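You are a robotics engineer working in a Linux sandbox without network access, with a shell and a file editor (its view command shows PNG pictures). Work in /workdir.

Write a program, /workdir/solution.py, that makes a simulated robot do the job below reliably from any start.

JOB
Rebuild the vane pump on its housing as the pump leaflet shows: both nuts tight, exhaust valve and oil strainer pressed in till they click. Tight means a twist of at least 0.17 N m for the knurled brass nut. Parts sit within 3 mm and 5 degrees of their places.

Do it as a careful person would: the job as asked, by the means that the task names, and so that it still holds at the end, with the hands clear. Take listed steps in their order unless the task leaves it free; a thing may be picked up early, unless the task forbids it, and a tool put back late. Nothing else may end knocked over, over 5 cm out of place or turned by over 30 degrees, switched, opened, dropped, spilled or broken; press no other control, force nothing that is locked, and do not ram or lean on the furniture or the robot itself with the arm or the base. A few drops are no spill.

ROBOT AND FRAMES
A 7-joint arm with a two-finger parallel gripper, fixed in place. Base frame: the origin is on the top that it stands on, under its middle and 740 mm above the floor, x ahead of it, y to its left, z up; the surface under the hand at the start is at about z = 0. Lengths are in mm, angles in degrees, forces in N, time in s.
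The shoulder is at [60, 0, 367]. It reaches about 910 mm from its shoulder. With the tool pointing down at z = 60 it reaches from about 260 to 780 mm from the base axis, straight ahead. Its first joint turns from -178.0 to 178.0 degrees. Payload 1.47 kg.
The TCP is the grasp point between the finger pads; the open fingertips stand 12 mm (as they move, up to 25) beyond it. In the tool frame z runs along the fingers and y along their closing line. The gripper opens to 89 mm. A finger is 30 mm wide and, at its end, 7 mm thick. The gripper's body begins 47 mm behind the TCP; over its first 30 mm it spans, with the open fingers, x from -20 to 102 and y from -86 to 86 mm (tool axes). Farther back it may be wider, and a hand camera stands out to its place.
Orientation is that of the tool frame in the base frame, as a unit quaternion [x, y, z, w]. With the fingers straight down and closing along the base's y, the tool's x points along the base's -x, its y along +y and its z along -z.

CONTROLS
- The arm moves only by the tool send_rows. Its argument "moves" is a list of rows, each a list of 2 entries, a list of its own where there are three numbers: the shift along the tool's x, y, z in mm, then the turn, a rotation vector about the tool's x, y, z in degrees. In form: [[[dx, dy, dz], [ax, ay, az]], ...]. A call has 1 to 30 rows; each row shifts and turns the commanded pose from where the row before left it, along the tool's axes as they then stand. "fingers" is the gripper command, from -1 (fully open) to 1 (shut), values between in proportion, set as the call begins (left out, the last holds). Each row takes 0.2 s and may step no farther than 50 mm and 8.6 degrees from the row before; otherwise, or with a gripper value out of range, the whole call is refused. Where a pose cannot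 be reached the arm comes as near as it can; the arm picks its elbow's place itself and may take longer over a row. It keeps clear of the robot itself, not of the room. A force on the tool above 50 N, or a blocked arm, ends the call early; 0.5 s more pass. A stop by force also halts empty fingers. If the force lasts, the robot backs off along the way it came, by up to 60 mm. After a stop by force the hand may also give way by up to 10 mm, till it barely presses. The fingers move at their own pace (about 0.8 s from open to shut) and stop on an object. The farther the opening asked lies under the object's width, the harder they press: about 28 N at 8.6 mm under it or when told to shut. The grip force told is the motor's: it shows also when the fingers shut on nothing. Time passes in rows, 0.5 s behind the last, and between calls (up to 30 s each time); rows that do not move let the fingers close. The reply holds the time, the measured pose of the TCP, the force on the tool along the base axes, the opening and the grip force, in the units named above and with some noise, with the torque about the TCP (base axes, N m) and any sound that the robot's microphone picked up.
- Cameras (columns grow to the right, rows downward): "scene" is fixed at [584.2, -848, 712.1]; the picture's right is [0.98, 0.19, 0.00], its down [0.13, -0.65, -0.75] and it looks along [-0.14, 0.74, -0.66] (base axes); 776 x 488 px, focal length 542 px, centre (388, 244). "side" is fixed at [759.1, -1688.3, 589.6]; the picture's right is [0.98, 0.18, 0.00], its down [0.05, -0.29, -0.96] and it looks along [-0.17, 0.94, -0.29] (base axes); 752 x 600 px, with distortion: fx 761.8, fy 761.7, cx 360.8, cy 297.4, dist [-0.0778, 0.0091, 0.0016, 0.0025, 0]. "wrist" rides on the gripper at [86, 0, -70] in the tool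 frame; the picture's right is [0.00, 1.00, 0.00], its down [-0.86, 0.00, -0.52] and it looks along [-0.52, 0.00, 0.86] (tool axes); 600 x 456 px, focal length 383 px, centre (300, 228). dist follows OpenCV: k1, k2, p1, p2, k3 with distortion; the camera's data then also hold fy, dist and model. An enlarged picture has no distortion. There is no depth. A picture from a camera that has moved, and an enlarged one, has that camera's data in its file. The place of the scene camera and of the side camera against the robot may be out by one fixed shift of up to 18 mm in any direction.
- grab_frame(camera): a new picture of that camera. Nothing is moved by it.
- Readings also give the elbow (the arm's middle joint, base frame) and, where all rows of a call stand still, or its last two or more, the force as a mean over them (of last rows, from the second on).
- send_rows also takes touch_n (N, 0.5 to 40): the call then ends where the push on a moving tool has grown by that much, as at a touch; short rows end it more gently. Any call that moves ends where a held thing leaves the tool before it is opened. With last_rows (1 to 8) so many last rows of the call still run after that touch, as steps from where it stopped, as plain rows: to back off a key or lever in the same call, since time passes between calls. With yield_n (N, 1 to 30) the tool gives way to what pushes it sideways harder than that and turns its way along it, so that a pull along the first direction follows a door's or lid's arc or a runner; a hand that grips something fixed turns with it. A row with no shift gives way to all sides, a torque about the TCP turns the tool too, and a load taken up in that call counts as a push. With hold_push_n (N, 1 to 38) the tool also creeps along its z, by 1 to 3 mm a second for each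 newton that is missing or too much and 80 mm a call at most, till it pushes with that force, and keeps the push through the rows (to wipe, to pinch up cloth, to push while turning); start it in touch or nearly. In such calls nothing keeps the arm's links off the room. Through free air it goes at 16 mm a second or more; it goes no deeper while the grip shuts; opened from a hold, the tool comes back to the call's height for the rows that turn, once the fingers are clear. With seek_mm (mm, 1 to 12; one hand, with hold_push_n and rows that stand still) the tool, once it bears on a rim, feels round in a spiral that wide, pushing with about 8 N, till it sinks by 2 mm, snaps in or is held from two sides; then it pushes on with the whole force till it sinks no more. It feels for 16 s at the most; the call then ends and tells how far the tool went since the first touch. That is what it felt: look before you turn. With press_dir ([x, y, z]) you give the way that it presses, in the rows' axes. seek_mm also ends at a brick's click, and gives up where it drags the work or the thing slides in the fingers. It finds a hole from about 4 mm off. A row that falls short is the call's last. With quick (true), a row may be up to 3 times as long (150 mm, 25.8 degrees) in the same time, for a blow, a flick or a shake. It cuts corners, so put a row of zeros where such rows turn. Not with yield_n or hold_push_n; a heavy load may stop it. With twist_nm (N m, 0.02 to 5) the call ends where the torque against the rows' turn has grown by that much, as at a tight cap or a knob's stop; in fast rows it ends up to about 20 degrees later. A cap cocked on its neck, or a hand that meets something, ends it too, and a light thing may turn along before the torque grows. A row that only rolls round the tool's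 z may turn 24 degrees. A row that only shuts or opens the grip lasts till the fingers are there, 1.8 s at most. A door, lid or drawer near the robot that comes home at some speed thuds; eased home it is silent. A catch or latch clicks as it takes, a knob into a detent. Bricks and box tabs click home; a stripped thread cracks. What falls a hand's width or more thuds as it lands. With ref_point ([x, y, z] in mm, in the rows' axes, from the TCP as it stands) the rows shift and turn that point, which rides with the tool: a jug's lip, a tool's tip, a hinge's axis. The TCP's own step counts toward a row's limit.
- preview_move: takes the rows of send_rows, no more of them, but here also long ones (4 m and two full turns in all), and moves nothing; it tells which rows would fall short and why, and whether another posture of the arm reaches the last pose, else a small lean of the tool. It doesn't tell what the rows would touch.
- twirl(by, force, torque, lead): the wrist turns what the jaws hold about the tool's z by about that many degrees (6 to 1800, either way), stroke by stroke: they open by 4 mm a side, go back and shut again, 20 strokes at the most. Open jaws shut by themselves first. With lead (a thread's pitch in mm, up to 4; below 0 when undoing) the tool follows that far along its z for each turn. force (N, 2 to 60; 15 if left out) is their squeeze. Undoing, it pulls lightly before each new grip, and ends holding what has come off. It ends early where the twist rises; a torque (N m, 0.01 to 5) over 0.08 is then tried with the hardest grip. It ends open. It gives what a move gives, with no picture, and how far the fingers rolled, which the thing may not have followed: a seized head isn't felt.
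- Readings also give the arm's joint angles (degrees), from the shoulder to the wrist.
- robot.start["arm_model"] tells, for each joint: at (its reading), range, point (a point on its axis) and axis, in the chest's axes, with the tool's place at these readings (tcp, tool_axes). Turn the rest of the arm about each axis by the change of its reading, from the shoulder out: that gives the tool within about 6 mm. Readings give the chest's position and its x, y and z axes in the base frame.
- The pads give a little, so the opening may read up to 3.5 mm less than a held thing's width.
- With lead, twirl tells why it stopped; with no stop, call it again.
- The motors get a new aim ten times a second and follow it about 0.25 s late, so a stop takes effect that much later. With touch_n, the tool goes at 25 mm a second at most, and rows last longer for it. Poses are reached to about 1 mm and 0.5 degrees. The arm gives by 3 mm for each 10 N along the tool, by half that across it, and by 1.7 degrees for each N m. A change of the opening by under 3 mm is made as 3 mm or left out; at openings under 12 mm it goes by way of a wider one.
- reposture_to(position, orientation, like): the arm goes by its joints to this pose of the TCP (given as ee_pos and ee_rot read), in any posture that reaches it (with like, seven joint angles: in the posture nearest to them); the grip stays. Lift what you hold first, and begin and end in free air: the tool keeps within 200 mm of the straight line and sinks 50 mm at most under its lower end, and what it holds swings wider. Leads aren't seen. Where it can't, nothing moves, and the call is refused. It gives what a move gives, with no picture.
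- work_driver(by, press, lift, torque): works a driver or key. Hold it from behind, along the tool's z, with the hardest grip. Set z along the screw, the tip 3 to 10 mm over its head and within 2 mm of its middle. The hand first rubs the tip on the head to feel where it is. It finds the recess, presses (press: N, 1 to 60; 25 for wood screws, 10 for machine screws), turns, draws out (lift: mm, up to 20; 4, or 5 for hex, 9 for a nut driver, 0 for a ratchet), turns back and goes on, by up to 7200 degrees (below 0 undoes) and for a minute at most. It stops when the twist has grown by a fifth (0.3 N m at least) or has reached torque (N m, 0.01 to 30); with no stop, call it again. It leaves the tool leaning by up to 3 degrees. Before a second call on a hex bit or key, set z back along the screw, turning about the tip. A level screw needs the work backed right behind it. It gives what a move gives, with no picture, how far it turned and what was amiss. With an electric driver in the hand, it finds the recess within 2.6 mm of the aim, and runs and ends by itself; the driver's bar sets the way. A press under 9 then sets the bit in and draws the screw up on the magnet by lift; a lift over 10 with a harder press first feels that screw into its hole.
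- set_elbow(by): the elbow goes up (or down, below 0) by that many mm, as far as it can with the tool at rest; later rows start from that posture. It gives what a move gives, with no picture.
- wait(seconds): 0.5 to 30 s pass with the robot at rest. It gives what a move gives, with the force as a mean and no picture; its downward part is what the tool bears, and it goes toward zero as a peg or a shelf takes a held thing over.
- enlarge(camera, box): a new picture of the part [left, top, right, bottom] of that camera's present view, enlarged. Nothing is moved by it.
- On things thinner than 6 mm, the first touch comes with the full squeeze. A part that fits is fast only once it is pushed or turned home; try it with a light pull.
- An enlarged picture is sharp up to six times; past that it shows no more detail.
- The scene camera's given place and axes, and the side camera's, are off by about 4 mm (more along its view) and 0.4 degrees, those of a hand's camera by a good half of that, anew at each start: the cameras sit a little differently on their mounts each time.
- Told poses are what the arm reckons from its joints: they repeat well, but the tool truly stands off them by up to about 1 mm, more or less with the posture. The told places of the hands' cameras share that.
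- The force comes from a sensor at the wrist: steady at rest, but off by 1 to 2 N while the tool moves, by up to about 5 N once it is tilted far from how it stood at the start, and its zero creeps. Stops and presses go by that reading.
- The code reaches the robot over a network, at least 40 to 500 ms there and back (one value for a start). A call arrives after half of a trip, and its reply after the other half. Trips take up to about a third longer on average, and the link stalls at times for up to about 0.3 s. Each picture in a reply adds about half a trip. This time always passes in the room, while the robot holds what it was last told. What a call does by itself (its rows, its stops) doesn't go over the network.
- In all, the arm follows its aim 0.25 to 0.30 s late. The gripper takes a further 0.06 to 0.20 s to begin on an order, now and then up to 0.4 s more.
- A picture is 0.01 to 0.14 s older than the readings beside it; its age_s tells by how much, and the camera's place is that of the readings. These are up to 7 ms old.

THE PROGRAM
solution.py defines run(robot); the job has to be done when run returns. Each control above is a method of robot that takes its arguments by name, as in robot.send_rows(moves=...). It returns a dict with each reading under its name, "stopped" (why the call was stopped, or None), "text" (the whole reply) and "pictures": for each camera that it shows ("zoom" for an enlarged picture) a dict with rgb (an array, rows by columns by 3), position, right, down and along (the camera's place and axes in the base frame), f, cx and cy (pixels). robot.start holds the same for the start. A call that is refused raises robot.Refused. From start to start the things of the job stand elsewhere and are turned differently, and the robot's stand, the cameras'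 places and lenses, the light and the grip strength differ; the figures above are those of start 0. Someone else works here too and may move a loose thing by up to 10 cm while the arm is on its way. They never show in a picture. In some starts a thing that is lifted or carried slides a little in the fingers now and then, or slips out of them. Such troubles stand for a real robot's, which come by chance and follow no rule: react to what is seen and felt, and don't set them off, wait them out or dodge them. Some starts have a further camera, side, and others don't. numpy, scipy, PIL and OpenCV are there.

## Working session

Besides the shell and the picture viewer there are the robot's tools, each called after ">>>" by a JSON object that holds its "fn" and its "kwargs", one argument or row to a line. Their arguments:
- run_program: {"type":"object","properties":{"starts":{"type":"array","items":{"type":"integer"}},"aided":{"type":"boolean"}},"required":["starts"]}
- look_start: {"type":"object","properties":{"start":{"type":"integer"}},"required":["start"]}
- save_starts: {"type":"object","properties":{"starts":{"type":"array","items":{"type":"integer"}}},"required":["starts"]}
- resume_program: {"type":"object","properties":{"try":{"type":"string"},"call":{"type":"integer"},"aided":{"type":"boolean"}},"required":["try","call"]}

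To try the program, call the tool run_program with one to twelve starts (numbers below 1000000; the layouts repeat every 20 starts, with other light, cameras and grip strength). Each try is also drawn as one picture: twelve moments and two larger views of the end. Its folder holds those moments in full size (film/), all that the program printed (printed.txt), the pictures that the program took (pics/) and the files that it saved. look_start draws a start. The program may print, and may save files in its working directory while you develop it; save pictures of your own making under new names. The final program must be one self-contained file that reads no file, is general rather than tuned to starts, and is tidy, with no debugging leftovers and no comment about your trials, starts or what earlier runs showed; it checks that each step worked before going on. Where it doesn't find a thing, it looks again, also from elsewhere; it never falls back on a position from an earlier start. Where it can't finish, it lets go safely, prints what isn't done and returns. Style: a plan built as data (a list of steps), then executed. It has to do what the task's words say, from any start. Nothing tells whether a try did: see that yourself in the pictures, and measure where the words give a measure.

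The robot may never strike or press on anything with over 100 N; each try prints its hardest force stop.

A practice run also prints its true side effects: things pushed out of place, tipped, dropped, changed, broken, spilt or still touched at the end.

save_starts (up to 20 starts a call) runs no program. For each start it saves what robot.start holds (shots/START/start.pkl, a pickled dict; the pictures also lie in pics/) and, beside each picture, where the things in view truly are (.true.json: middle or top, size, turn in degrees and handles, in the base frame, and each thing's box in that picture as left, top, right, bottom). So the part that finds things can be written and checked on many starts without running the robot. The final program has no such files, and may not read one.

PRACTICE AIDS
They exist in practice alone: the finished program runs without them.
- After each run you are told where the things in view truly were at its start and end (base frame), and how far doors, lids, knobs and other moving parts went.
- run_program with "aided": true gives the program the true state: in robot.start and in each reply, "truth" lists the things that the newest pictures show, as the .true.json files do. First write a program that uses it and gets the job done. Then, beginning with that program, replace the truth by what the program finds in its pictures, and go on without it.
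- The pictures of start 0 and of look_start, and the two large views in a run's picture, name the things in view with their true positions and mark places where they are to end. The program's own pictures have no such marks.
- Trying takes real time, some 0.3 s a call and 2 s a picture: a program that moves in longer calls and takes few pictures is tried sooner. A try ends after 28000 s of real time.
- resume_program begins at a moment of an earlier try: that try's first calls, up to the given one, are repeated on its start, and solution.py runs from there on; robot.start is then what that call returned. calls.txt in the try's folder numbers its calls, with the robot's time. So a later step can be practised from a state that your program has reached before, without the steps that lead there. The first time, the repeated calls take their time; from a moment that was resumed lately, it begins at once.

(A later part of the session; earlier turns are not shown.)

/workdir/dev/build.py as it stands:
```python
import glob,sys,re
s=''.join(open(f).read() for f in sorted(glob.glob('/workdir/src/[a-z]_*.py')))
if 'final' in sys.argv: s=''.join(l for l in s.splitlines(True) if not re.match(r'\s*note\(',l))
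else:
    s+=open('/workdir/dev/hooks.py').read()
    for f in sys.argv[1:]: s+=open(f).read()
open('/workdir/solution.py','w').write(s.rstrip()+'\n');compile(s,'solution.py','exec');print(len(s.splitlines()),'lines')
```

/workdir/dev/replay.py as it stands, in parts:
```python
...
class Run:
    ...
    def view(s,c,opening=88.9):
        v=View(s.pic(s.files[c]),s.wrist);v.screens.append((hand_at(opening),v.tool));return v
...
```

```bash
cd /workdir && cat src/g_world.py
```

```text
# ---------------------------------------------------------------- finding the parts

BELIEVABLE = 0.55
FARTHEST = 880.0


class Missing(Exception):
    """A thing is nowhere on the bench."""


class Part:
    """view is the picture in which it was last seen; sure, whether two pictures agree on how it lies."""

    def __init__(self, kind, frame, quality=1.0, view=None, sure=False):
        self.kind, self.frame, self.quality, self.view, self.sure = kind, frame, quality, view, sure

    @property
    def rank(self):
        return self.quality + self.sure

    @property
    def middle(self):
        return carry(self.frame, self.kind.shape.middle)

    @property
    def skin(self):
        return carry(self.frame, self.kind.shape.skin)

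    @property
    def floor(self):
        return self.skin[:, 2].min()

    @property
    def rest(self):
        return self.kind.rest_of(self.frame)[0]

    @property
    def tilt(self):
        """The angle by which it is off its nearest rest, as when it leans on something."""
        return self.kind.rest_of(self.frame)[1]

    def lies_like(self, other, tolerance=3.0):
        if other.kind is not self.kind or np.linalg.norm(other.middle - self.middle) > tolerance:
            return False
        if self.kind.round:
            return angle_between(self.frame[:3, 2], other.frame[:3, 2]) < 15
        return any(np.linalg.norm(change_between(self.frame @ twin, other.frame)[3:]) < 15 for twin in self.kind.twins)


def best_of(parts):
    return max(parts, key=lambda part: part.rank, default=None)


class Bench:
    """What is known to stand on the bench."""
    CELL = 6.0

    def __init__(self, shoulder):
        self.stand = stand_clouds(shoulder)
        self.pump = self.tray = self.leaflet = self.fence = None
        self.loose, self.fitted, self.posts = [], [], []
        self.cells = at_height(grid(shoulder[:2] - 900, shoulder[:2] + 900, self.CELL), 0.0)

    def leaflet_points(self):
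        face = np.vstack([grid(6 - LEAFLET_HALF, LEAFLET_HALF - 6, 12.0).reshape(-1, 2), rectangle(*LEAFLET_HALF, step=5.0)])
        foot = rectangle(LEAFLET_HALF[0], LEAFLET_FOOT / 2, (0, LEAFLET_FOOT / 2), 6.0)
        return carry(self.leaflet, np.vstack([carry(LEAFLET_SLOPE, at_height(face, 0.0)), at_height(foot, 2.0)]))

    def obstacles(self, but=None):
        posts = self.posts + [carry(self.tray, holder.skin) for holder in HOLDERS]
        groups = list(zip(self.stand, (3, 3, 8, 8)))
        groups += [(post, 0) for post in posts if not but or np.linalg.norm((post.mean(0) - but.skin.mean(0))[:2]) > 8]
        groups += [(carry(self.pump, shape.skin), 0) for shape in (HOUSING, CASTING, SHAFT, SCREWS)]
        groups += [(part.skin, 0) for part in self.loose + self.fitted if part is not but]
        return Obstacles(groups + [(carry(self.tray, TRAY.skin), 0), (self.leaflet_points(), 3)], self.fence)

    def stack_top(self):
        layers = [part for part in self.fitted if part.kind in lookalikes(PLATE)]
        return max((carry(part.frame, part.kind.face)[2] for part in layers), default=HOUSING.solids[0].high)

    def screen(self):
        """All that is big enough to hide a loose part."""
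        clouds = [column(BASE.loops[0], 0, BASE.high)]
        for margin, top in ((3, CASTING.solids[0].high), (0, self.stack_top())):
            ears = np.vstack([arc(stud, 8.85 + margin)[::3] for stud in STUDS])
            clouds += [column(loop, 0, top) for loop in (ears, arc(BODY_CENTRE, BODY_RADIUS + margin)[::6])]
        return Screen([*(carry(self.pump, points) for points in clouds), self.stand[0], self.leaflet_points(),
                       carry(self.tray, column(TRAY.solids[0].loops[0], 0, TRAY_TOP))])

    def assembly(self):
        """The pump as far as it is built: base, studs, shaft and the uppermost layer."""
        body, base, *posts = HOUSING.solids
        top = self.stack_top()
        uppermost = [Placed(solid, inverse(self.pump) @ part.frame) for part in self.fitted
                     if part.skin[:, 2].max() > top - 2 and (part.kind.flat or part.kind.round) for solid in part.kind.shape.solids]
        if top > body.high:
            body = Prism([eared_outline()], body.low, top - 1)
            body.sharp_edges = join_edges([])
        return Shape(body, base, *posts, *uppermost)

    def floor_at(self, points):
        """Height of the bench, the tray, the housing's base or the pump under each point."""
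        floors = np.zeros(np.shape(points)[:-1])
        slabs = [(BASE, self.pump), (TRAY.solids[0], self.tray), (HOUSING.solids[0], self.pump)]
        slabs += [(part.kind.shape.solids[0], part.frame) for part in self.fitted if part.kind.flat]
        for slab, frame in slabs:
            local = carry(inverse(frame), points)
            over = slab.inside(at_height(local[..., :2], slab.high - 1))
            floors = np.maximum(floors, over * (slab.high + frame[2, 3]))
        return floors

    def props_up(self, part):
        """Whether a part stands off the floor as if it lay or leant on something."""
        lift = part.floor - self.floor_at(part.skin[::7]).min()
        return lift > -2.5 and (lift > 3 or np.radians(part.tilt) * part.kind.shape.radius > 1.5)

    def cells_in(self, view, border=3):
        seen = view.holds(view.project(self.cells), border)
        seen[seen] = view.shows(self.cells[seen] + EZ * TRAY_TOP)
        return seen

    def bare_cells(self, view):
        """The cells in which a view shows the bare bench."""
        bare = self.cells_in(view)
        bare[bare] = view.sample(cv2.medianBlur(np.uint8(view.tinted(BENCH)), 3), self.cells[bare])
        return bare

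    def distances(self, point):
        return np.linalg.norm(self.cells[..., :2] - point[:2], axis=2)

    def forget(self, part):
        self.loose = [other for other in self.loose if other is not part]

    def add(self, part):
        """Notes a loose part, unless a fitted one or one that was seen better is in its place."""
        def overlaps(other):
            return np.linalg.norm(other.middle - part.middle) < 0.9 * min(other.kind.shape.radius, part.kind.shape.radius)
        rivals = [other for other in self.loose if overlaps(other)]
        if not any(map(overlaps, self.fitted)) and all(other.rank < part.rank for other in rivals):
            self.loose = [other for other in self.loose if other not in rivals] + [part]


def likeness(view, kind, frame):
    """How well a picture bears out a part in this pose, from 0 to 1."""
    points = carry(frame, kind.shape.skin[::5])
    shown = min(1.0, view.holds(view.project(points)).mean() + 0.25 * kind.flat, view.shows(points).mean() + 0.25)
    return agreement(view, kind.shape, frame) * min(1.0, 0.4 + 1.5 * colour_share(view, kind.shape, kind.tint, frame)) * shown ** 2


def settle(view, kind, frame):
    """Fits a part that lies still near a pose."""
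    doubt = 0.15 * (kind.rest_of(frame)[0] == kind.rare)
    if kind.flat:
        free = fit([view], kind.shape, frame, (5, 5, 8, 0, 0, 4))
        top, rise = carry(free, kind.face), free[2, 3] - frame[2, 3]
        frame, doubt = shifted(free, view.ground(view.project(top), top[2] - rise) - top), (rise / 14) ** 2
    frame = fit([view], kind.shape, frame, (3, 3, 0.05, 0, 0, 6))
    return Part(kind, frame, max(0.0, likeness(view, kind, frame) - doubt), view)


def cross_check(part, view):
    """The part as its own view and another one show it together."""
    kind = part.kind
    frames = [part.frame] + best_matches(view, kind.shape, [part.frame], 3)
    other = best_of(settle(view, kind, frame) for frame in frames)
    quality = np.sqrt(part.quality * other.quality) - (np.linalg.norm(other.middle - part.middle) / 9) ** 2
    between = nudged(part.frame, change_between(part.frame, other.frame) / 2)
    return Part(kind, fit([view, part.view], kind.shape, between, (1, 1, 0.05, 0, 0, 3)), quality, view, True)


def leant(view, part):
    """Fits a part that may lean on something, with its lowest point on the same floor."""
    kind, parts = part.kind, []
    for way in [np.zeros(3), *level_ways(range(0, 360, 90))]:
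        frame = kind.grounded(turn(14 * way) @ part.frame[:3, :3], part.middle, part.floor)
        for reach in (0.12 * kind.shape.radius + 1, 1.5):
            middle = carry(frame, kind.shape.middle) if reach == 1.5 else part.middle
            height = carry(kind.grounded(frame[:3, :3], middle, part.floor), kind.shape.middle)[2]
            frame = kind.grounded(frame[:3, :3], view.ground(view.project(middle), height), part.floor)
            frame = fit([view], kind.shape, frame, (4, 4, 1, 8, 8, 6), reach)
        parts.append(Part(kind, frame, likeness(view, kind, frame) - 0.1, view))
    return best_of(parts)


def triangulated(part, other):
    """A part that leans or lies on something, from its readings in two views."""
    kind, views, parts = part.kind, [other.view, part.view], []
    rays = np.column_stack([seen.middle - seen.view.eye for seen in (part, other)])
    lengths = np.linalg.lstsq(rays * (1, -1), other.view.eye - part.view.eye, rcond=None)[0]
    middle = (part.view.eye + other.view.eye + rays @ lengths) / 2
    for seen in (part, other):
        frame = shifted(seen.frame, middle - seen.middle)
        for reach in (4, 2, 1):
            frame = fit(views, kind.shape, frame, (2, 2, 2, 8, 8, 8), reach)
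        quality = np.sqrt(np.prod([likeness(view, kind, frame) for view in views])) - 0.1
        parts.append(Part(kind, frame, quality, other.view, True))
    return best_of(parts)


def spot(view, kind, bench, anyhow=False):
    """Parts of a kind that a view may show; with anyhow, also those that have fallen and lie oddly."""
    marks = []
    if kind.circles:
        centres = circle_centres(view, kind.circles, kind.face[2] + kind.perch * (1 - anyhow / 2))
        marks += [(centre, kind.face, [0]) for centre in centres]
    if anyhow or not kind.circles:
        rests = range(bool(kind.circles), len(kind.rests))
        marks += [(centre, kind.shape.middle, rests) for centre in blob_centres(view, kind.tint, kind.shape.radius)]
    for centre, mark, rests in marks:
        floors = set(bench.floor_at(centre + at_height(rectangle(8, 8, step=20), 0.0)).round())
        if kind.perch:
            perched = kind.flat or TRAY_TOP in floors
            floors = ({kind.perch} if perched else set()) | (floors if anyhow else set())
        parts = []
        for floor, rest in product(floors, rests):
            frames = [kind.resting(rest, centre, floor, yaw) for yaw in kind.yaws(rest)]
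            frames = [shifted(frame, view.ground(view.project(centre), carry(frame, mark)[2]) - carry(frame, mark))
                      for frame in frames]
            if mark is not kind.face or colour_share(view, kind.shape, kind.tint, frames[0]) > 0.2:
                frames = best_matches(view, kind.shape, frames, 2 if mark is kind.face else 8, 1 if kind.flat else 3)
                parts += [settle(view, kind, frame) for frame in frames]
        yield from parts
        parts.sort(key=lambda part: -part.quality)
        if anyhow and parts and 0.12 < parts[0].quality < 0.7:
            yield from (part for part in (leant(view, level) for level in parts[:2]) if part.tilt > 3)


def sift(view, parts):
    """The believable ones of these parts; of those that overlap in the view, the best."""
    kept = []
    for part in sorted(parts, key=lambda part: -part.rank - 0.2 * part.kind.flat):
        taken = [view.project(np.vstack([other.skin, other.middle])) for other in kept]
        gaps = [np.linalg.norm(pixels - view.project(part.middle), axis=1).min() for pixels in taken]
        if part.quality > BELIEVABLE and min(gaps, default=np.inf) > 5 * view.scale(part.middle):
            kept.append(part)
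    return kept


class Eyes:
    """Takes pictures, and moves the hand's camera to where it can."""

    def __init__(self, robot, arm, bench):
        self.robot, self.arm, self.bench = robot, arm, bench
        self.wrist, self.scene = (Camera(robot.start["pictures"][name]) for name in ("wrist", "scene"))

    def overview(self):
        return View(self.robot.grab_frame(camera="scene")["pictures"]["scene"], self.scene)

    def snap(self, point, radius):
        """An enlarged picture from the hand's camera of all within radius of a point."""
        lens = self.robot.start["pictures"]["wrist"]
        size = np.array(lens["rgb"].shape[1::-1])
        local = carry(inverse(self.arm.tool @ CAMERA), point)
        centre = local[:2] / local[2] * lens["f"] + (lens["cx"], lens["cy"])
        half = size / 2 * np.clip(radius / local[2] * lens["f"] / (size[1] / 2), 1 / 6, 1)
        centre = centre.clip(half, size - half)
        box = np.rint([*(centre - half), *(centre + half)]).astype(int).tolist()
        picture = self.robot.enlarge(camera="wrist", box=box)["pictures"]["zoom"]
        view = View(picture, self.wrist)
        view.screens.append((hand_at(self.arm.opening), view.tool))
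        self.arm.agree_with(view.tool)
        return view

    def viewpoints(self, point, distance, sides, slant):
        """Tool poses that show a point from a distance, best first; sides are the bearings to look along."""
        kinematics, screen, options = self.arm.kinematics, self.bench.screen(), []
        around = point + CORNERS * (7, 7, 1.5) + EZ * TRAY_TOP * (point[2] < 1)
        for way, angle in product(range(0, 360, 20), range(8, 60, 10)):
            frame = tool_pose((0, 0, 0), way + 180, np.cross(-EZ, at_height(polar(angle - 19, way), 0.0)))
            eye = point - distance * np.array([*polar(np.sin(np.radians(angle)), way), -np.cos(np.radians(angle))])
            frame = shifted(frame, eye - (frame @ CAMERA)[:3, 3])
            roll = wrap(kinematics.azimuth(frame) - way - 180)
            astray = max(0.0, np.linalg.norm((frame - self.bench.pump)[:2, 3]) - 300)
            if abs(roll) < 160 and astray < 300 and kinematics.within_reach(frame):
                cost = 4 * abs(angle - slant) + astray + 0.3 * abs(roll - self.arm.joints[6])
                cost += 3 * min((abs(wrap(way - side)) for side in sides), default=0) + 500 * screen.hides(around, eye).mean()
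                options.append((cost, frame))
        return [frame for _, frame in sorted(options, key=lambda option: option[0])]

    def look(self, point, radius, distance, sides=(), slant=28.0):
        obstacles, hand = self.bench.obstacles(), hand_at(self.arm.opening)
        roomy = (frame for frame in self.viewpoints(point, distance, sides, slant) if obstacles.hand_room(hand, frame) > 20)
        for frame in islice(roomy, 16):
            try:
                self.arm.travel(frame, obstacles)
            except NoWay:
                continue
            return self.snap(point, radius)
        raise NoWay("there is no place to look from")

    def screened(self, view):
        view.screens.append((self.bench.screen(), np.eye(4)))
        return view


class Finder:
    """Looks for the things of the job and keeps the bench's lists up to date; fallen are the kinds that may lie anyhow."""

    def __init__(self, eyes, kinds):
        self.eyes, self.arm, self.bench, self.kinds = eyes, eyes.arm, eyes.bench, kinds
        self.promise, self.fallen = None, set()

    def find_fixtures(self):
        """Finds housing, tray, leaflet and bench."""
        bench, view = self.bench, self.eyes.overview()
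        base, score = find_base(view, view.ground(view.size / 2), 500)
        bench.pump = base
        bench.tray, tray_score = find_tray(view, base[:3, 3], 400)
        bench.leaflet, leaflet_score = find_leaflet(view, base[:3, 3], 420)
        note('fixtures', score, tray_score, leaflet_score)
        if min(score, tray_score, leaflet_score) < 0.35:
            raise Trouble("housing, tray and leaflet are not all to be seen")
        self.outline_bench(view)
        self.measure_housing()
        error = (carry(bench.pump, (*BASE.loops[0].mean(0), 0)) - base[:3, 3]) * (1, 1, 0)
        bench.tray, bench.leaflet = shifted(bench.tray, error), shifted(bench.leaflet, error)
        self.eyes.scene.error[:3] += error @ view.told[:3, :3]
        self.outline_bench(view)
        corners = carry(bench.leaflet, [EX * side * (LEAFLET_HALF[0] - 50) for side in (-1, 1)])
        bench.tray = self.measure_fixture(TRAY, bench.tray, [bench.tray[:3, 3]])
        bench.leaflet = self.measure_fixture(LEAFLET, bench.leaflet, sorted(corners, key=np.linalg.norm))

    def measure_fixture(self, shape, frame, points):
        """Improves the pose of tray or leaflet by a look at one of these points; printed lines are left out."""
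        for point in points:
            with suppress(NoWay):
                view = self.eyes.look(point, 160, 430)
                view.tone = cv2.morphologyEx(view.tone, cv2.MORPH_CLOSE, np.ones((7, 7)))
                better = fit([view], shape, frame, (6, 6, 0, 0, 0, 2), 12)
                note('fixture', change_between(frame, better), agreement(view, shape, better))
                if agreement(view, shape, better) > 0.5:
                    return better
        return frame

    def outline_bench(self, view):
        """Finds the edges of the bench top, and how promising each place on it is in a search for parts."""
        bench = self.bench
        bare = ndimage.binary_opening(bench.bare_cells(view), iterations=2)
        patches, _ = ndimage.label(bare)
        square = max((bench.pump @ pose(yaw=yaw) for yaw in range(0, 360, 90)), key=lambda frame: frame[:3, 1] @ bench.leaflet[:3, 1])
        bench.fence = Fence(bench.cells[patches == np.bincount(patches[bare]).argmax()], square)
        x, y, _ = np.moveaxis(carry(inverse(bench.leaflet), bench.cells), -1, 0)
        reach = bench.distances(self.arm.kinematics.shoulder)
        free = (reach > 115) & (reach < FARTHEST) & ~((abs(x) < LEAFLET_HALF[0]) & (y > 0))
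        free &= (bench.fence.room(bench.cells) > 0) & (bench.distances(bench.pump[:3, 3]) > 45)
        self.promise = free * np.where(ndimage.binary_erosion(bare, iterations=3), 0.15, 1.0)

    def measure_housing(self):
        """Fits the housing from four sides, which also tells how the hand's camera sits on its mount."""
        bench, eyes = self.bench, self.eyes
        views = [eyes.look(carry(bench.pump, EZ * 40), 120, 380)]
        frames = [bench.pump @ pose(yaw=yaw + half) for yaw in range(-9, 10, 3) for half in (0, 180)]
        frames = [fit(views, HOUSING, frame, (5, 5, 5, 0, 0, 3), 4) for frame in best_matches(views[0], HOUSING, frames, 40)]
        bench.pump = max(frames, key=lambda frame: agreement(views[0], HOUSING, frame))
        if agreement(views[0], HOUSING, bench.pump) < 0.5:
            raise Trouble("the housing is not where it seemed to be")
        sides = self.arm.kinematics.azimuth(bench.pump) + 180 + np.copysign(1, self.arm.joints[6]) * np.array([-140, -50, 50, 140])
        for side, distance, slant in zip(sides, (210, 260, 210, 260), (18, 38, 38, 18)):
            views.insert(0, eyes.look(carry(bench.pump, EZ * 55), 70, distance, [side], slant))
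        for reach in (12, 3):
            on_bench = shifted(bench.pump, -EZ * bench.pump[2, 3])
            bench.pump = fit(views, HOUSING, on_bench, (5, 5, 0, 0, 0, 2), reach, (3, 3, 4, 0.4, 0.4, 0.4))
        note('housing', eyes.wrist.error, bench.pump[:3, 3], turn_vector(bench.pump), np.array([agreement(w, HOUSING, bench.pump) for w in views]))
        if np.median([agreement(view, HOUSING, bench.pump) for view in views]) < 0.5:
            raise Trouble("the views of the housing do not agree")
        note('shaft', max(range(-90, 90, 5), key=lambda y: sum(agreement(view, SHAFT, bench.pump @ pose(yaw=y)) for view in views[:4])))

    def spot_all(self, view, kinds, anyhow=True):
        return [part for kind in kinds for part in spot(view, kind, self.bench, anyhow)]

    def note_parts(self, view, parts):
        bench = self.bench
        for part in sift(view, parts):
            in_pump = part.kind.flat and np.linalg.norm((part.frame - bench.pump)[:2, 3]) < 45
            in_reach = np.linalg.norm((part.middle - self.arm.kinematics.shoulder)[:2]) < FARTHEST
            if in_reach and not in_pump and bench.fence.room(part.middle) > 0:
                bench.add(part)
                note('  saw', part.kind.name, part.middle, part.rest, part.tilt, part.rank)

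    def sweep(self, centre, distance=450.0, slant=28.0):
        """Views that between them cover the bench, beginning round a point."""
        bench = self.bench
        wanted = self.promise * np.exp(-bench.distances(centre) / 130)
        for _ in range(45):
            if not wanted.any():
                return
            point = bench.cells.reshape(-1, 3)[ndimage.gaussian_filter(wanted, 0.15 * distance / bench.CELL).argmax()]
            nearest = bench.cells[wanted > 0][bench.distances(point)[wanted > 0].argmin()]
            wanted[bench.distances(nearest) < 35] = 0
            try:
                view = self.eyes.screened(self.eyes.look(point, 0.38 * distance, distance, slant=slant))
            except NoWay:
                wanted[bench.distances(point) < 80] = 0
                continue
            wanted[bench.cells_in(view, 42)] = 0
            yield view

    def survey(self):
        """Looks over the bench till every part of the job has been seen."""
        for view in islice(self.sweep(self.bench.pump[:3, 3]), 16):
            self.note_parts(view, self.spot_all(view, dict.fromkeys(self.kinds), anyhow=False))
            if not Counter(self.kinds) - Counter(part.kind for part in self.bench.loose if part.quality > 0.7):
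                return

    def align_tray(self):
        """Turns the tray's frame so that its holders are under the parts that stand on it."""
        bench = self.bench

        def held(tray):
            holders = carry(tray, [holder.middle for holder in HOLDERS])
            return sum(np.linalg.norm((holders - part.middle)[:, :2], axis=1).min() < 8 for part in bench.loose)

        bench.tray = max(bench.tray, bench.tray @ pose(yaw=180), key=held)

    def take_stock(self):
        """Finds the fixtures and the parts; if that fails, tries again with the arm swung to either side."""
        arm, start = self.arm, self.arm.aim
        for aside in (0, 20, -20):
            if aside:
                arm.move(shifted(arm.aim, EZ * (start - arm.aim)[2, 3]))
                arm.move(pose(yaw=aside) @ start, 120)
            with suppress(Trouble):
                self.find_fixtures()
                self.survey()
                return self.align_tray()
        raise Missing("housing, tray and leaflet are not all to be seen")

    def close_look(self, kind, point, sides=()):
        radius = kind.shape.radius + 35
        return self.eyes.screened(self.eyes.look(point, radius, 200 + 1.5 * radius, sides))

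    def look_again(self, kind, point):
        view = self.close_look(kind, point)
        self.note_parts(view, self.spot_all(view, lookalikes(kind)))

    def verify(self, part, lead):
        """Looks at a part from another side. The best reading of both views is sure if it has that lead on all others."""
        self.bench.forget(part)
        with suppress(NoWay):
            sides = bearing(part.middle - part.view.eye) + np.array([-120, -70, 70, 120])
            view = self.close_look(part.kind, part.middle, sides)
            parts = self.spot_all(view, lookalikes(part.kind))
            rivals = [other for other in parts if other.quality > 0.4 and np.linalg.norm(other.middle - part.middle) < 25]
            readings = [cross_check(part, view)] + [cross_check(other, part.view) for other in rivals]
            if best_of(readings).quality < 0.7 or best_of(readings).tilt > 3:
                free = [triangulated(part, other) for other in sorted(rivals, key=lambda other: -other.quality)[:4]
                        if other.kind is part.kind]
                readings = [other for other in readings if other.tilt < 3 or not free]
                readings += [other for other in free if self.bench.props_up(other) or not readings]
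            best = best_of(readings)
            best.sure = all(other.lies_like(best) or other.quality <= best.quality - lead for other in readings)
            note('  verify', best.kind.name, best.middle, best.rest, best.tilt, best.quality, best.sure)
            self.note_parts(view, parts + [best])

    def known(self, kind, least=0.0):
        return best_of(part for part in self.bench.loose if part.kind is kind and part.rank > least)

    def search(self, kind, near):
        """Searches outward from a point, from two heights, till a part of this kind is seen for sure."""
        for distance, slant in ((400, 28), (330, 8)):
            for view in self.sweep(near, distance, slant):
                self.note_parts(view, self.spot_all(view, lookalikes(kind)))
                if part := self.verified(kind):
                    return part
        raise Missing(f"no {kind.name} is to be seen")

    def verified(self, kind):
        """The best known part of a kind, looked at again unless it is plain how it lies."""
        for lead in (0.1, 0.1, 0.07, 0.04, 0.02, 0, 0):
            part = self.known(kind)
            if part is None or part.sure:
                return part
            in_the_open = np.linalg.norm((part.frame - self.bench.pump)[:2, 3]) > 110
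            if kind.circles and part.quality > 0.8 and in_the_open and not part.rest and part.tilt < 1 and kind not in self.fallen:
                return part
            self.verify(part, lead)
        return None

    def find(self, kind, near):
        """A loose part of this kind, seen well enough to plan a grasp."""
        return self.verified(kind) or self.search(kind, near)
```

```bash
cd /workdir && cat dev/replay.py && cat src/z_run.py && cat runs/035_start119/printed.txt | tail -20
```

```text
# rebuilds camera error + pump pose of a FINAL-build run from its pictures:  R=Run('035_start119'); R.view(call,opening)
import glob,json,pickle
exec(''.join(open(f).read() for f in sorted(glob.glob('/workdir/src/[a-z]_*.py'))))
np.set_printoptions(precision=2,suppress=True,linewidth=200)
def note(*a): pass
class Run:
    def __init__(s,name):
        s.d=d='/workdir/runs/%s/'%name
        s.calls=[int(l.split()[0]) for l in open(d+'calls.txt') if 'enlarge' in l]
        key=lambda f:int(f.split('/')[-1].split('_')[0])
        s.files=dict(zip(s.calls,sorted(glob.glob(d+'pics/*_zoom.png'),key=key)))
        s.wrist=Camera(s.pic(sorted(glob.glob(d+'pics/*_wrist.png'),key=key)[0]))
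        p=s.pic(sorted(glob.glob(d+'pics/*_scene.png'),key=key)[0]);s.scene=Camera(p);s.overview=sv=View(p,s.scene)
        s.base=base=find_base(sv,sv.ground(sv.size/2),500)[0]
        views=[s.view(s.calls[0])]
        frames=[base@pose(yaw=yaw+half) for yaw in range(-9,10,3) for half in (0,180)]
        frames=[fit(views,HOUSING,f,(5,5,5,0,0,3),4) for f in best_matches(views[0],HOUSING,frames,40)]
        pump=max(frames,key=lambda f:agreement(views[0],HOUSING,f))
        for c in s.calls[1:5]: views.insert(0,s.view(c))
        for reach in (12,3): pump=fit(views,HOUSING,shifted(pump,-EZ*pump[2,3]),(5,5,0,0,0,2),reach,(3,3,4,.4,.4,.4))
        s.pump=pump
    def pic(s,f):
        p=json.load(open(f[:-4]+'.json'));p['rgb']=cv2.imread(f)[:,:,::-1].copy();return p
    def view(s,c,opening=88.9):
        v=View(s.pic(s.files[c]),s.wrist);v.screens.append((hand_at(opening),v.tool));return v
def draw(v,items):
    im=v.rgb[:,:,::-1].copy()
    for shape,f,col in items:
        for p in v.outline(shape,f)[1]: cv2.circle(im,tuple(np.rint(p).astype(int).tolist()),1,col,-1)
    return im
# ---------------------------------------------------------------- the plan

def stage(rotor, ring, vane, level, height, drop):
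    return [Step(rotor, (0, 0, level), mouth=SHAFT_TOP - level, straddle=24),
            Step(ring, (0, 0, level), mouth=STUD_TOP - level, straddle=66),
            *(Step(vane, (x, 0, level), mouth=height, drop=drop, host=rotor) for x in (-19.9, 19.9))]


def make_plan():
    """The leaflet's steps, in its order."""
    return [Step(SEAL, (0, 0, 28), mouth=57, proud=5.2, drop=5.3, straddle=17.5, finish=Fitter.press_flush, push=4, twist=4),
            *stage(TALL_ROTOR, TALL_RING, BROWN_VANE, level=34, height=26, drop=13.8),
            Step(PLATE, (0, 0, 60), mouth=STUD_TOP - 60, drop=4.2, straddle=40),
            *stage(SHORT_ROTOR, SHORT_RING, GREEN_VANE, level=66, height=16, drop=11.1),
            Step(COVER, (0, 0, 82), mouth=STUD_TOP - 82, straddle=40),
            *(Step(WASHER, (*stud, 90), mouth=STUD_TOP - 90, drop=8.2, straddle=9) for stud in STUDS),
            *(Step(NUT, (*stud, 91.6), mouth=STUD_TOP - 91.6, proud=5.5, straddle=9, finish=Fitter.tighten) for stud in STUDS),
            Step(STRAINER, (*STRAINER_PORT, 90), mouth=7, proud=4.2, finish=Fitter.press_in, host=COVER),
            Step(VALVE, (*VALVE_PORT, 90), mouth=7, proud=4.6, finish=Fitter.press_in, host=COVER, push=15)]


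def execute(fitter, plan):
    """Does the steps in their order; gives those that are left undone."""
    left = list(plan)
    try:
        fitter.finder.take_stock()
        while left:
            note('=====', left[0].kind.name, fitter)
            fitter.carry_out(left[0])
            left.pop(0)
    except (Trouble, Missing, fitter.robot.Refused) as trouble:
        print(f"Giving up: {trouble}.")
    return left


def run(robot):
    plan = make_plan()
    fitter = Fitter(robot, [step.kind for step in plan])
    left = execute(fitter, plan)
    for leave in (fitter.hand.get_clear, fitter.hand.stand_back):
        with suppress(Trouble, robot.Refused):
            leave()
    print(f"Not done: {', '.join(step.kind.name for step in left)}." if left else "The pump is rebuilt.")
Trying again: the fingers did not close on the tall ring as they should.
Trying again: the arm stopped short (stopped in row 8: the held thing left the tool; the commanded pose is now the measured one).
Trying again: the middle plate does not go in.
Trying again: the arm stopped short (stopped in row 6: the held thing left the tool; the commanded pose is now the measured one).
Giving up: no middle plate is to be seen.
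Not done: middle plate, short rotor, short ring, green vane, green vane, end cover, washer, washer, knurled nut, knurled nut, oil strainer, exhaust valve.
```

```bash
cd /workdir && cat src/e_vision.py | sed -n 1,200p
```

```text
# ---------------------------------------------------------------- pictures

def log_colour(rgb):
    """Logarithms of red / green, blue / green and green."""
    red, green, blue = np.moveaxis(np.log(rgb.astype(np.float32) + 6), -1, 0)
    return np.dstack([red - green, blue - green, green])


class Camera:
    """What is learnt of a camera: the error of its told pose, and the bench's colour in it."""

    def __init__(self, picture):
        self.error = np.zeros(6)
        colours = log_colour(cv2.blur(picture["rgb"], (5, 5)))[::4, ::4].reshape(-1, 3)
        greenish = (colours[:, :2] < -0.1).all(1) & (colours[:, 0] < np.percentile(colours[:, 0], 8) + 0.08)
        self.bench = np.median(colours[greenish] if greenish.any() else colours, 0)[:2]


class View:
    """One picture. screens are the (solid, pose) pairs known to stand in its way."""

    def __init__(self, picture, camera):
        axes = np.column_stack([picture[key] for key in ("right", "down", "along")])
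        self.told = pose(picture["position"], Rotation.from_matrix(axes).as_matrix())
        self.camera, self.screens = camera, []
        self.focal, self.centre = picture["f"], np.array([picture["cx"], picture["cy"]]) - 0.5
        self.rgb = np.ascontiguousarray(picture["rgb"])
        self.size = np.array(self.rgb.shape[1::-1])
        self.tone = cv2.GaussianBlur(np.sqrt(self.rgb.astype(np.float32) + 8), (0, 0), 0.8)
        self.grain = float(np.median(np.linalg.norm(self.tone[::3, 2:] - self.tone[::3, :-2], axis=2)))
        self.colour = log_colour(cv2.GaussianBlur(self.rgb, (0, 0), 1.0))
        self.colour[..., :2] -= camera.bench
        self.fields = {}

    @property
    def frame(self):
        return self.told @ nudged(np.eye(4), self.camera.error)

    @property
    def tool(self):
        """The tool's pose, for a picture from the hand's camera."""
        return self.told @ inverse(CAMERA)

    @property
    def eye(self):
        return self.frame[:3, 3]

    def project(self, points):
        local = carry(inverse(self.frame), points)
        return local[..., :2] / local[..., 2:].clip(1e-3) * self.focal + self.centre

    def ground(self, pixels, height=0.0):
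        """Where the rays of these pixels meet a level plane."""
        flat = (np.asarray(pixels, float) - self.centre) / self.focal
        rays = at_height(flat, 1.0) @ self.frame[:3, :3].T
        return self.eye + rays * (height - self.eye[2]) / rays[..., 2:].clip(None, -1e-3)

    def scale(self, point):
        """Pixels to the millimetre at a point."""
        return self.focal / max(carry(inverse(self.frame), point)[2], 1.0)

    def holds(self, pixels, border=3):
        return ((pixels >= border) & (pixels <= self.size - 1 - border)).all(-1)

    def shows(self, points, border=3):
        seen = self.holds(self.project(points), border)
        for solid, frame in self.screens:
            back = inverse(frame)
            seen[seen] = ~solid.hides(carry(back, points[seen]), carry(back, self.eye))
        return seen

    def sample(self, image, points):
        cell = np.rint(self.project(points).clip(0, self.size - 1)).astype(int)
        return image[cell[..., 1], cell[..., 0]]

    def tinted(self, tint):
        tint = np.asarray(tint)
        return ((self.colour[..., :2] > tint[:, 0]) & (self.colour[..., :2] < tint[:, 1])).all(2)

    def field(self, shrink):
        """Edge directions as double-angle vectors of length up to 1, in a picture shrunk that many times."""
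        if shrink not in self.fields:
            tone = cv2.resize(self.tone, None, fx=1 / shrink, fy=1 / shrink, interpolation=cv2.INTER_AREA)
            gx, gy = cv2.Sobel(tone, -1, 1, 0) / 4, cv2.Sobel(tone, -1, 0, 1) / 4
            xx, yy, xy = (gx * gx).sum(2), (gy * gy).sum(2), (gx * gy).sum(2)
            field = np.dstack([xx - yy, 2 * xy]) / (xx + yy + max(0.7, 4 * self.grain) ** 2)[..., None]
            self.fields[shrink] = cv2.GaussianBlur(field, (0, 0), 0.7)
        return self.fields[shrink]

    def outline(self, shape, frame, exact=True):
        """The shape's edges that can be seen: their points, pixels and normals in the picture."""
        eye = carry(inverse(frame), self.eye)
        local, tangents = shape.edges(eye)
        points = carry(frame, local)
        if exact:
            seen = self.shows(points)
            seen[seen] = ~shape.hides(local[seen], eye)
            points, tangents = points[seen], tangents[seen]
        pixels = self.project(points)
        along = unit(self.project(points + 0.1 * tangents @ frame[:3, :3].T) - pixels)
        return points, pixels, along[:, ::-1] * (1, -1)

    def edge_offsets(self, pixels, normals, reach):
        """Distance along each normal to the likeliest edge within reach, and that edge's weight."""
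        steps = np.arange(-int(reach) - 2, int(reach) + 3.0)
        across = pixels[:, None] + steps[:, None] * normals[:, None]
        profile = 0
        for side in (-2, -1, 0, 1, 2):
            at = np.float32(across + side * (normals[:, ::-1] * (-1, 1))[:, None])
            profile = profile + cv2.remap(self.tone, at, None, cv2.INTER_LINEAR, borderMode=cv2.BORDER_REPLICATE) / 5
        slope = np.linalg.norm(profile[:, 2:] - profile[:, :-2], axis=2)
        before, here, after, steps = slope[:, :-2], slope[:, 1:-1], slope[:, 2:], steps[2:-2]
        peaks = here * ((here >= before) & (here >= after) & (here > max(0.25, 2.0 * self.grain)))
        best = np.arange(len(pixels)), (np.sqrt(peaks) * np.exp(-(steps / reach) ** 2)).argmax(1)
        fine = 0.5 * (before[best] - after[best]) / (before[best] - 2 * here[best] + after[best] - 1e-6)
        return steps[best[1]] + fine.clip(-0.5, 0.5), np.minimum(peaks[best] / 1.2, 1.0)


# ---------------------------------------------------------------- fitting shapes to pictures

def edge_equations(view, shape, frame, reach):
    """Linear equations, in pixels, for a change of the shape's pose (6) and of the camera's error (6)."""
    points, pixels, normals = view.outline(shape, frame)
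    if len(points) == 0:
        return np.zeros((0, 12)), np.zeros(0), np.zeros(0)
    offsets, weights = view.edge_offsets(pixels, normals, reach)
    local = carry(inverse(view.frame), points)
    pull = np.column_stack([normals, -(normals * local[:, :2]).sum(1) / local[:, 2]]) * view.focal / local[:, 2:]
    push = pull @ view.frame[:3, :3].T
    return np.hstack([push, np.radians(np.cross(points - frame[:3, 3], push)),
                      -pull, -np.radians(np.cross(local, pull))]), offsets, weights


def fit(views, shape, frame, slack, reach=2.0, camera_slack=None):
    """Moves a shape's pose till its edges lie on those of the pictures.

    slack says how far the pose may be out: six sizes (shift, turn) in base axes, or a matrix
    with such a change in each column. With camera_slack, the camera's error is fitted too.
    """
    slack = np.diag(slack) if np.ndim(slack) == 1 else slack
    basis = np.zeros((12, 12))
    basis[:6, :6] = slack
    if camera_slack is not None:
        basis[6:, 6:] = np.diag(camera_slack)
    total = np.zeros(12)
    span = np.clip(reach * views[0].scale(frame[:3, 3]), 3, 45)
    for pixels in np.append(np.geomspace(span, 2.5, 3 + int(np.log2(span))), 2.5):
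        parts = [edge_equations(view, shape, frame, pixels) for view in views]
        rows, offsets, weights = (np.concatenate(column) for column in zip(*parts))
        rows, step = rows @ basis, np.zeros(12)
        for width in np.geomspace(pixels / 2, max(0.6, pixels / 8), 5):
            trust = weights / (1 + ((offsets - rows @ step) / width) ** 2) / (1 + width) ** 2
            step = np.linalg.solve(rows.T * trust @ rows + np.eye(12), rows.T * trust @ offsets - total)
        total += step
        frame = nudged(frame, (basis @ step)[:6])
        views[0].camera.error += (basis @ step)[6:]
    return frame


def agreement(view, shape, frame, fewest=20):
    """The share of a shape's visible edges that the picture has in the same place."""
    points, pixels, normals = view.outline(shape, frame)
    if len(points) == 0:
        return 0.0
    near = max(1.0, 0.25 * view.scale(frame[:3, 3]))
    offsets, weights = view.edge_offsets(pixels, normals, 2 * near + 1)
    return float(((abs(offsets) < near) * np.minimum(3 * weights, 1)).sum() / max(len(points), fewest))


def best_matches(view, shape, frames, span, count=3):
    """Slides each pose level by up to span; gives the best matches that are turned differently."""
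    middle = carry(frames[0], shape.middle)
    scale = view.scale(middle)
    shrink = max(1, int(round(scale * (0.9 if shape.radius > 25 else 0.55))))
    field = view.field(shrink)
    steps = np.arange(-int(span * scale / shrink) - 1, int(span * scale / shrink) + 2)
    shifts = np.stack(np.meshgrid(steps, steps), -1).reshape(-1, 2)
    flat = isinstance(shape.solids[0], Prism)
    found = []
    for frame in frames:
        _, pixels, normals = view.outline(shape, frame, exact=not flat)
        if len(pixels) < 12:
            continue
        thin = len(pixels) // 110 + 1
        pixels, (nx, ny) = pixels[::thin], normals[::thin].T
        cells = np.rint((pixels + 0.5) / shrink - 0.5).astype(int) + shifts[:, None]
        cells = cells.clip(0, np.array(field.shape[1::-1]) - 1)
        scores = (field[cells[..., 1], cells[..., 0]] * np.stack([nx * nx - ny * ny, 2 * nx * ny], 1)).sum(2).mean(1)
        middle = carry(frame, shape.middle)
        moved = view.ground(view.project(middle) + shrink * shifts[scores.argmax()], middle[2])
        found.append((scores.max(), shifted(frame, moved - middle)))
    best = []
    for _, frame in sorted(found, key=lambda match: -match[0]):
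        if len(best) < count and all(np.linalg.norm(change_between(other, frame)[3:]) > 30 for other in best):
            best.append(frame)
    return best


def circle_centres(view, radii, height, count=6):
    """The likeliest centres of level, concentric circles with these radii."""
```

```bash
cd /workdir && cat > /tmp/t1.py <<'E'
exec(open('/workdir/dev/replay.py').read())
R=Run('035_start119')
ims=[R.view(c).rgb[:,:,::-1] for c in (280,283,286)]
cv2.imwrite('/workdir/v/m.png',np.hstack([cv2.resize(i,(600,456)) for i in ims]))
print([c for c in R.calls if 250<c<300])
E
python3 /tmp/t1.py
```

```text
[275, 280, 283, 286, 289, 292, 295, 298]
```

View /workdir/v/m.png

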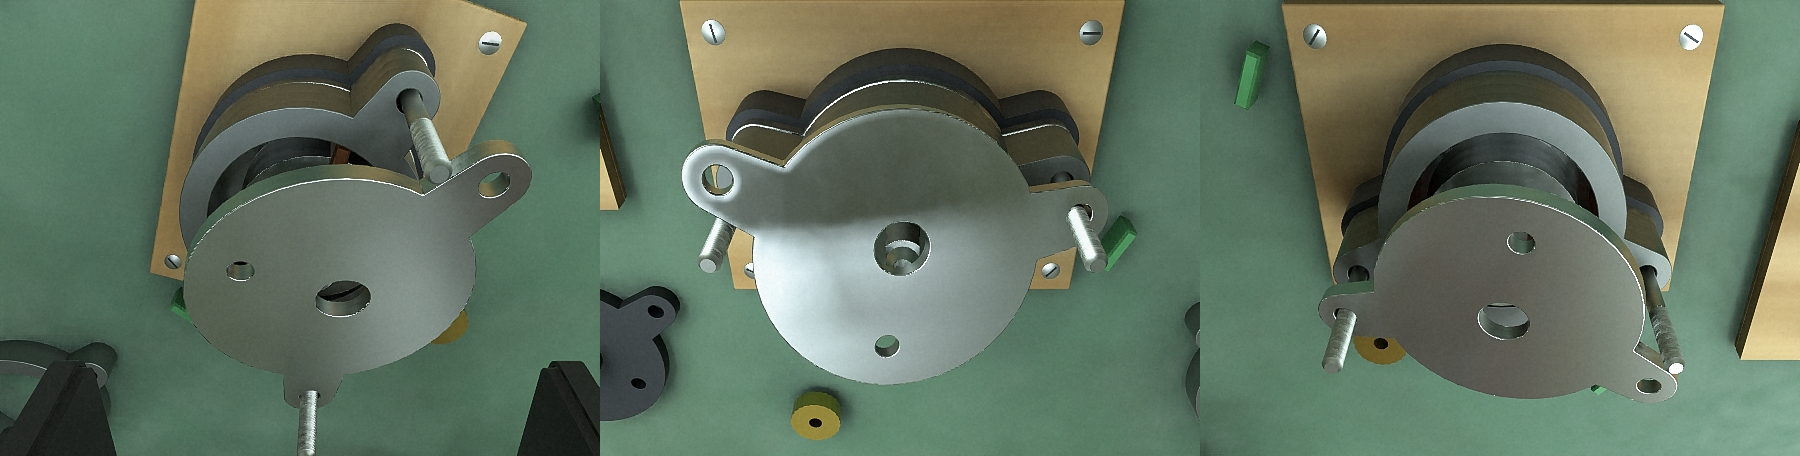

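```bash
cd /workdir && python3 dev/build.py final && python3 dev/lint.py; wc -l solution.py; cp solution.py /tmp/solution_037.py; rm -rf /tmp/src_037; cp -r src /tmp/src_037
```

```text
2514 lines
unused top ['run']
undefined []
unused local edges 153 {'eye'}
longest [(134, 1549), (134, 1800), (135, 1917), (137, 2098), (141, 2269)]
[]
2514 solution.py
```

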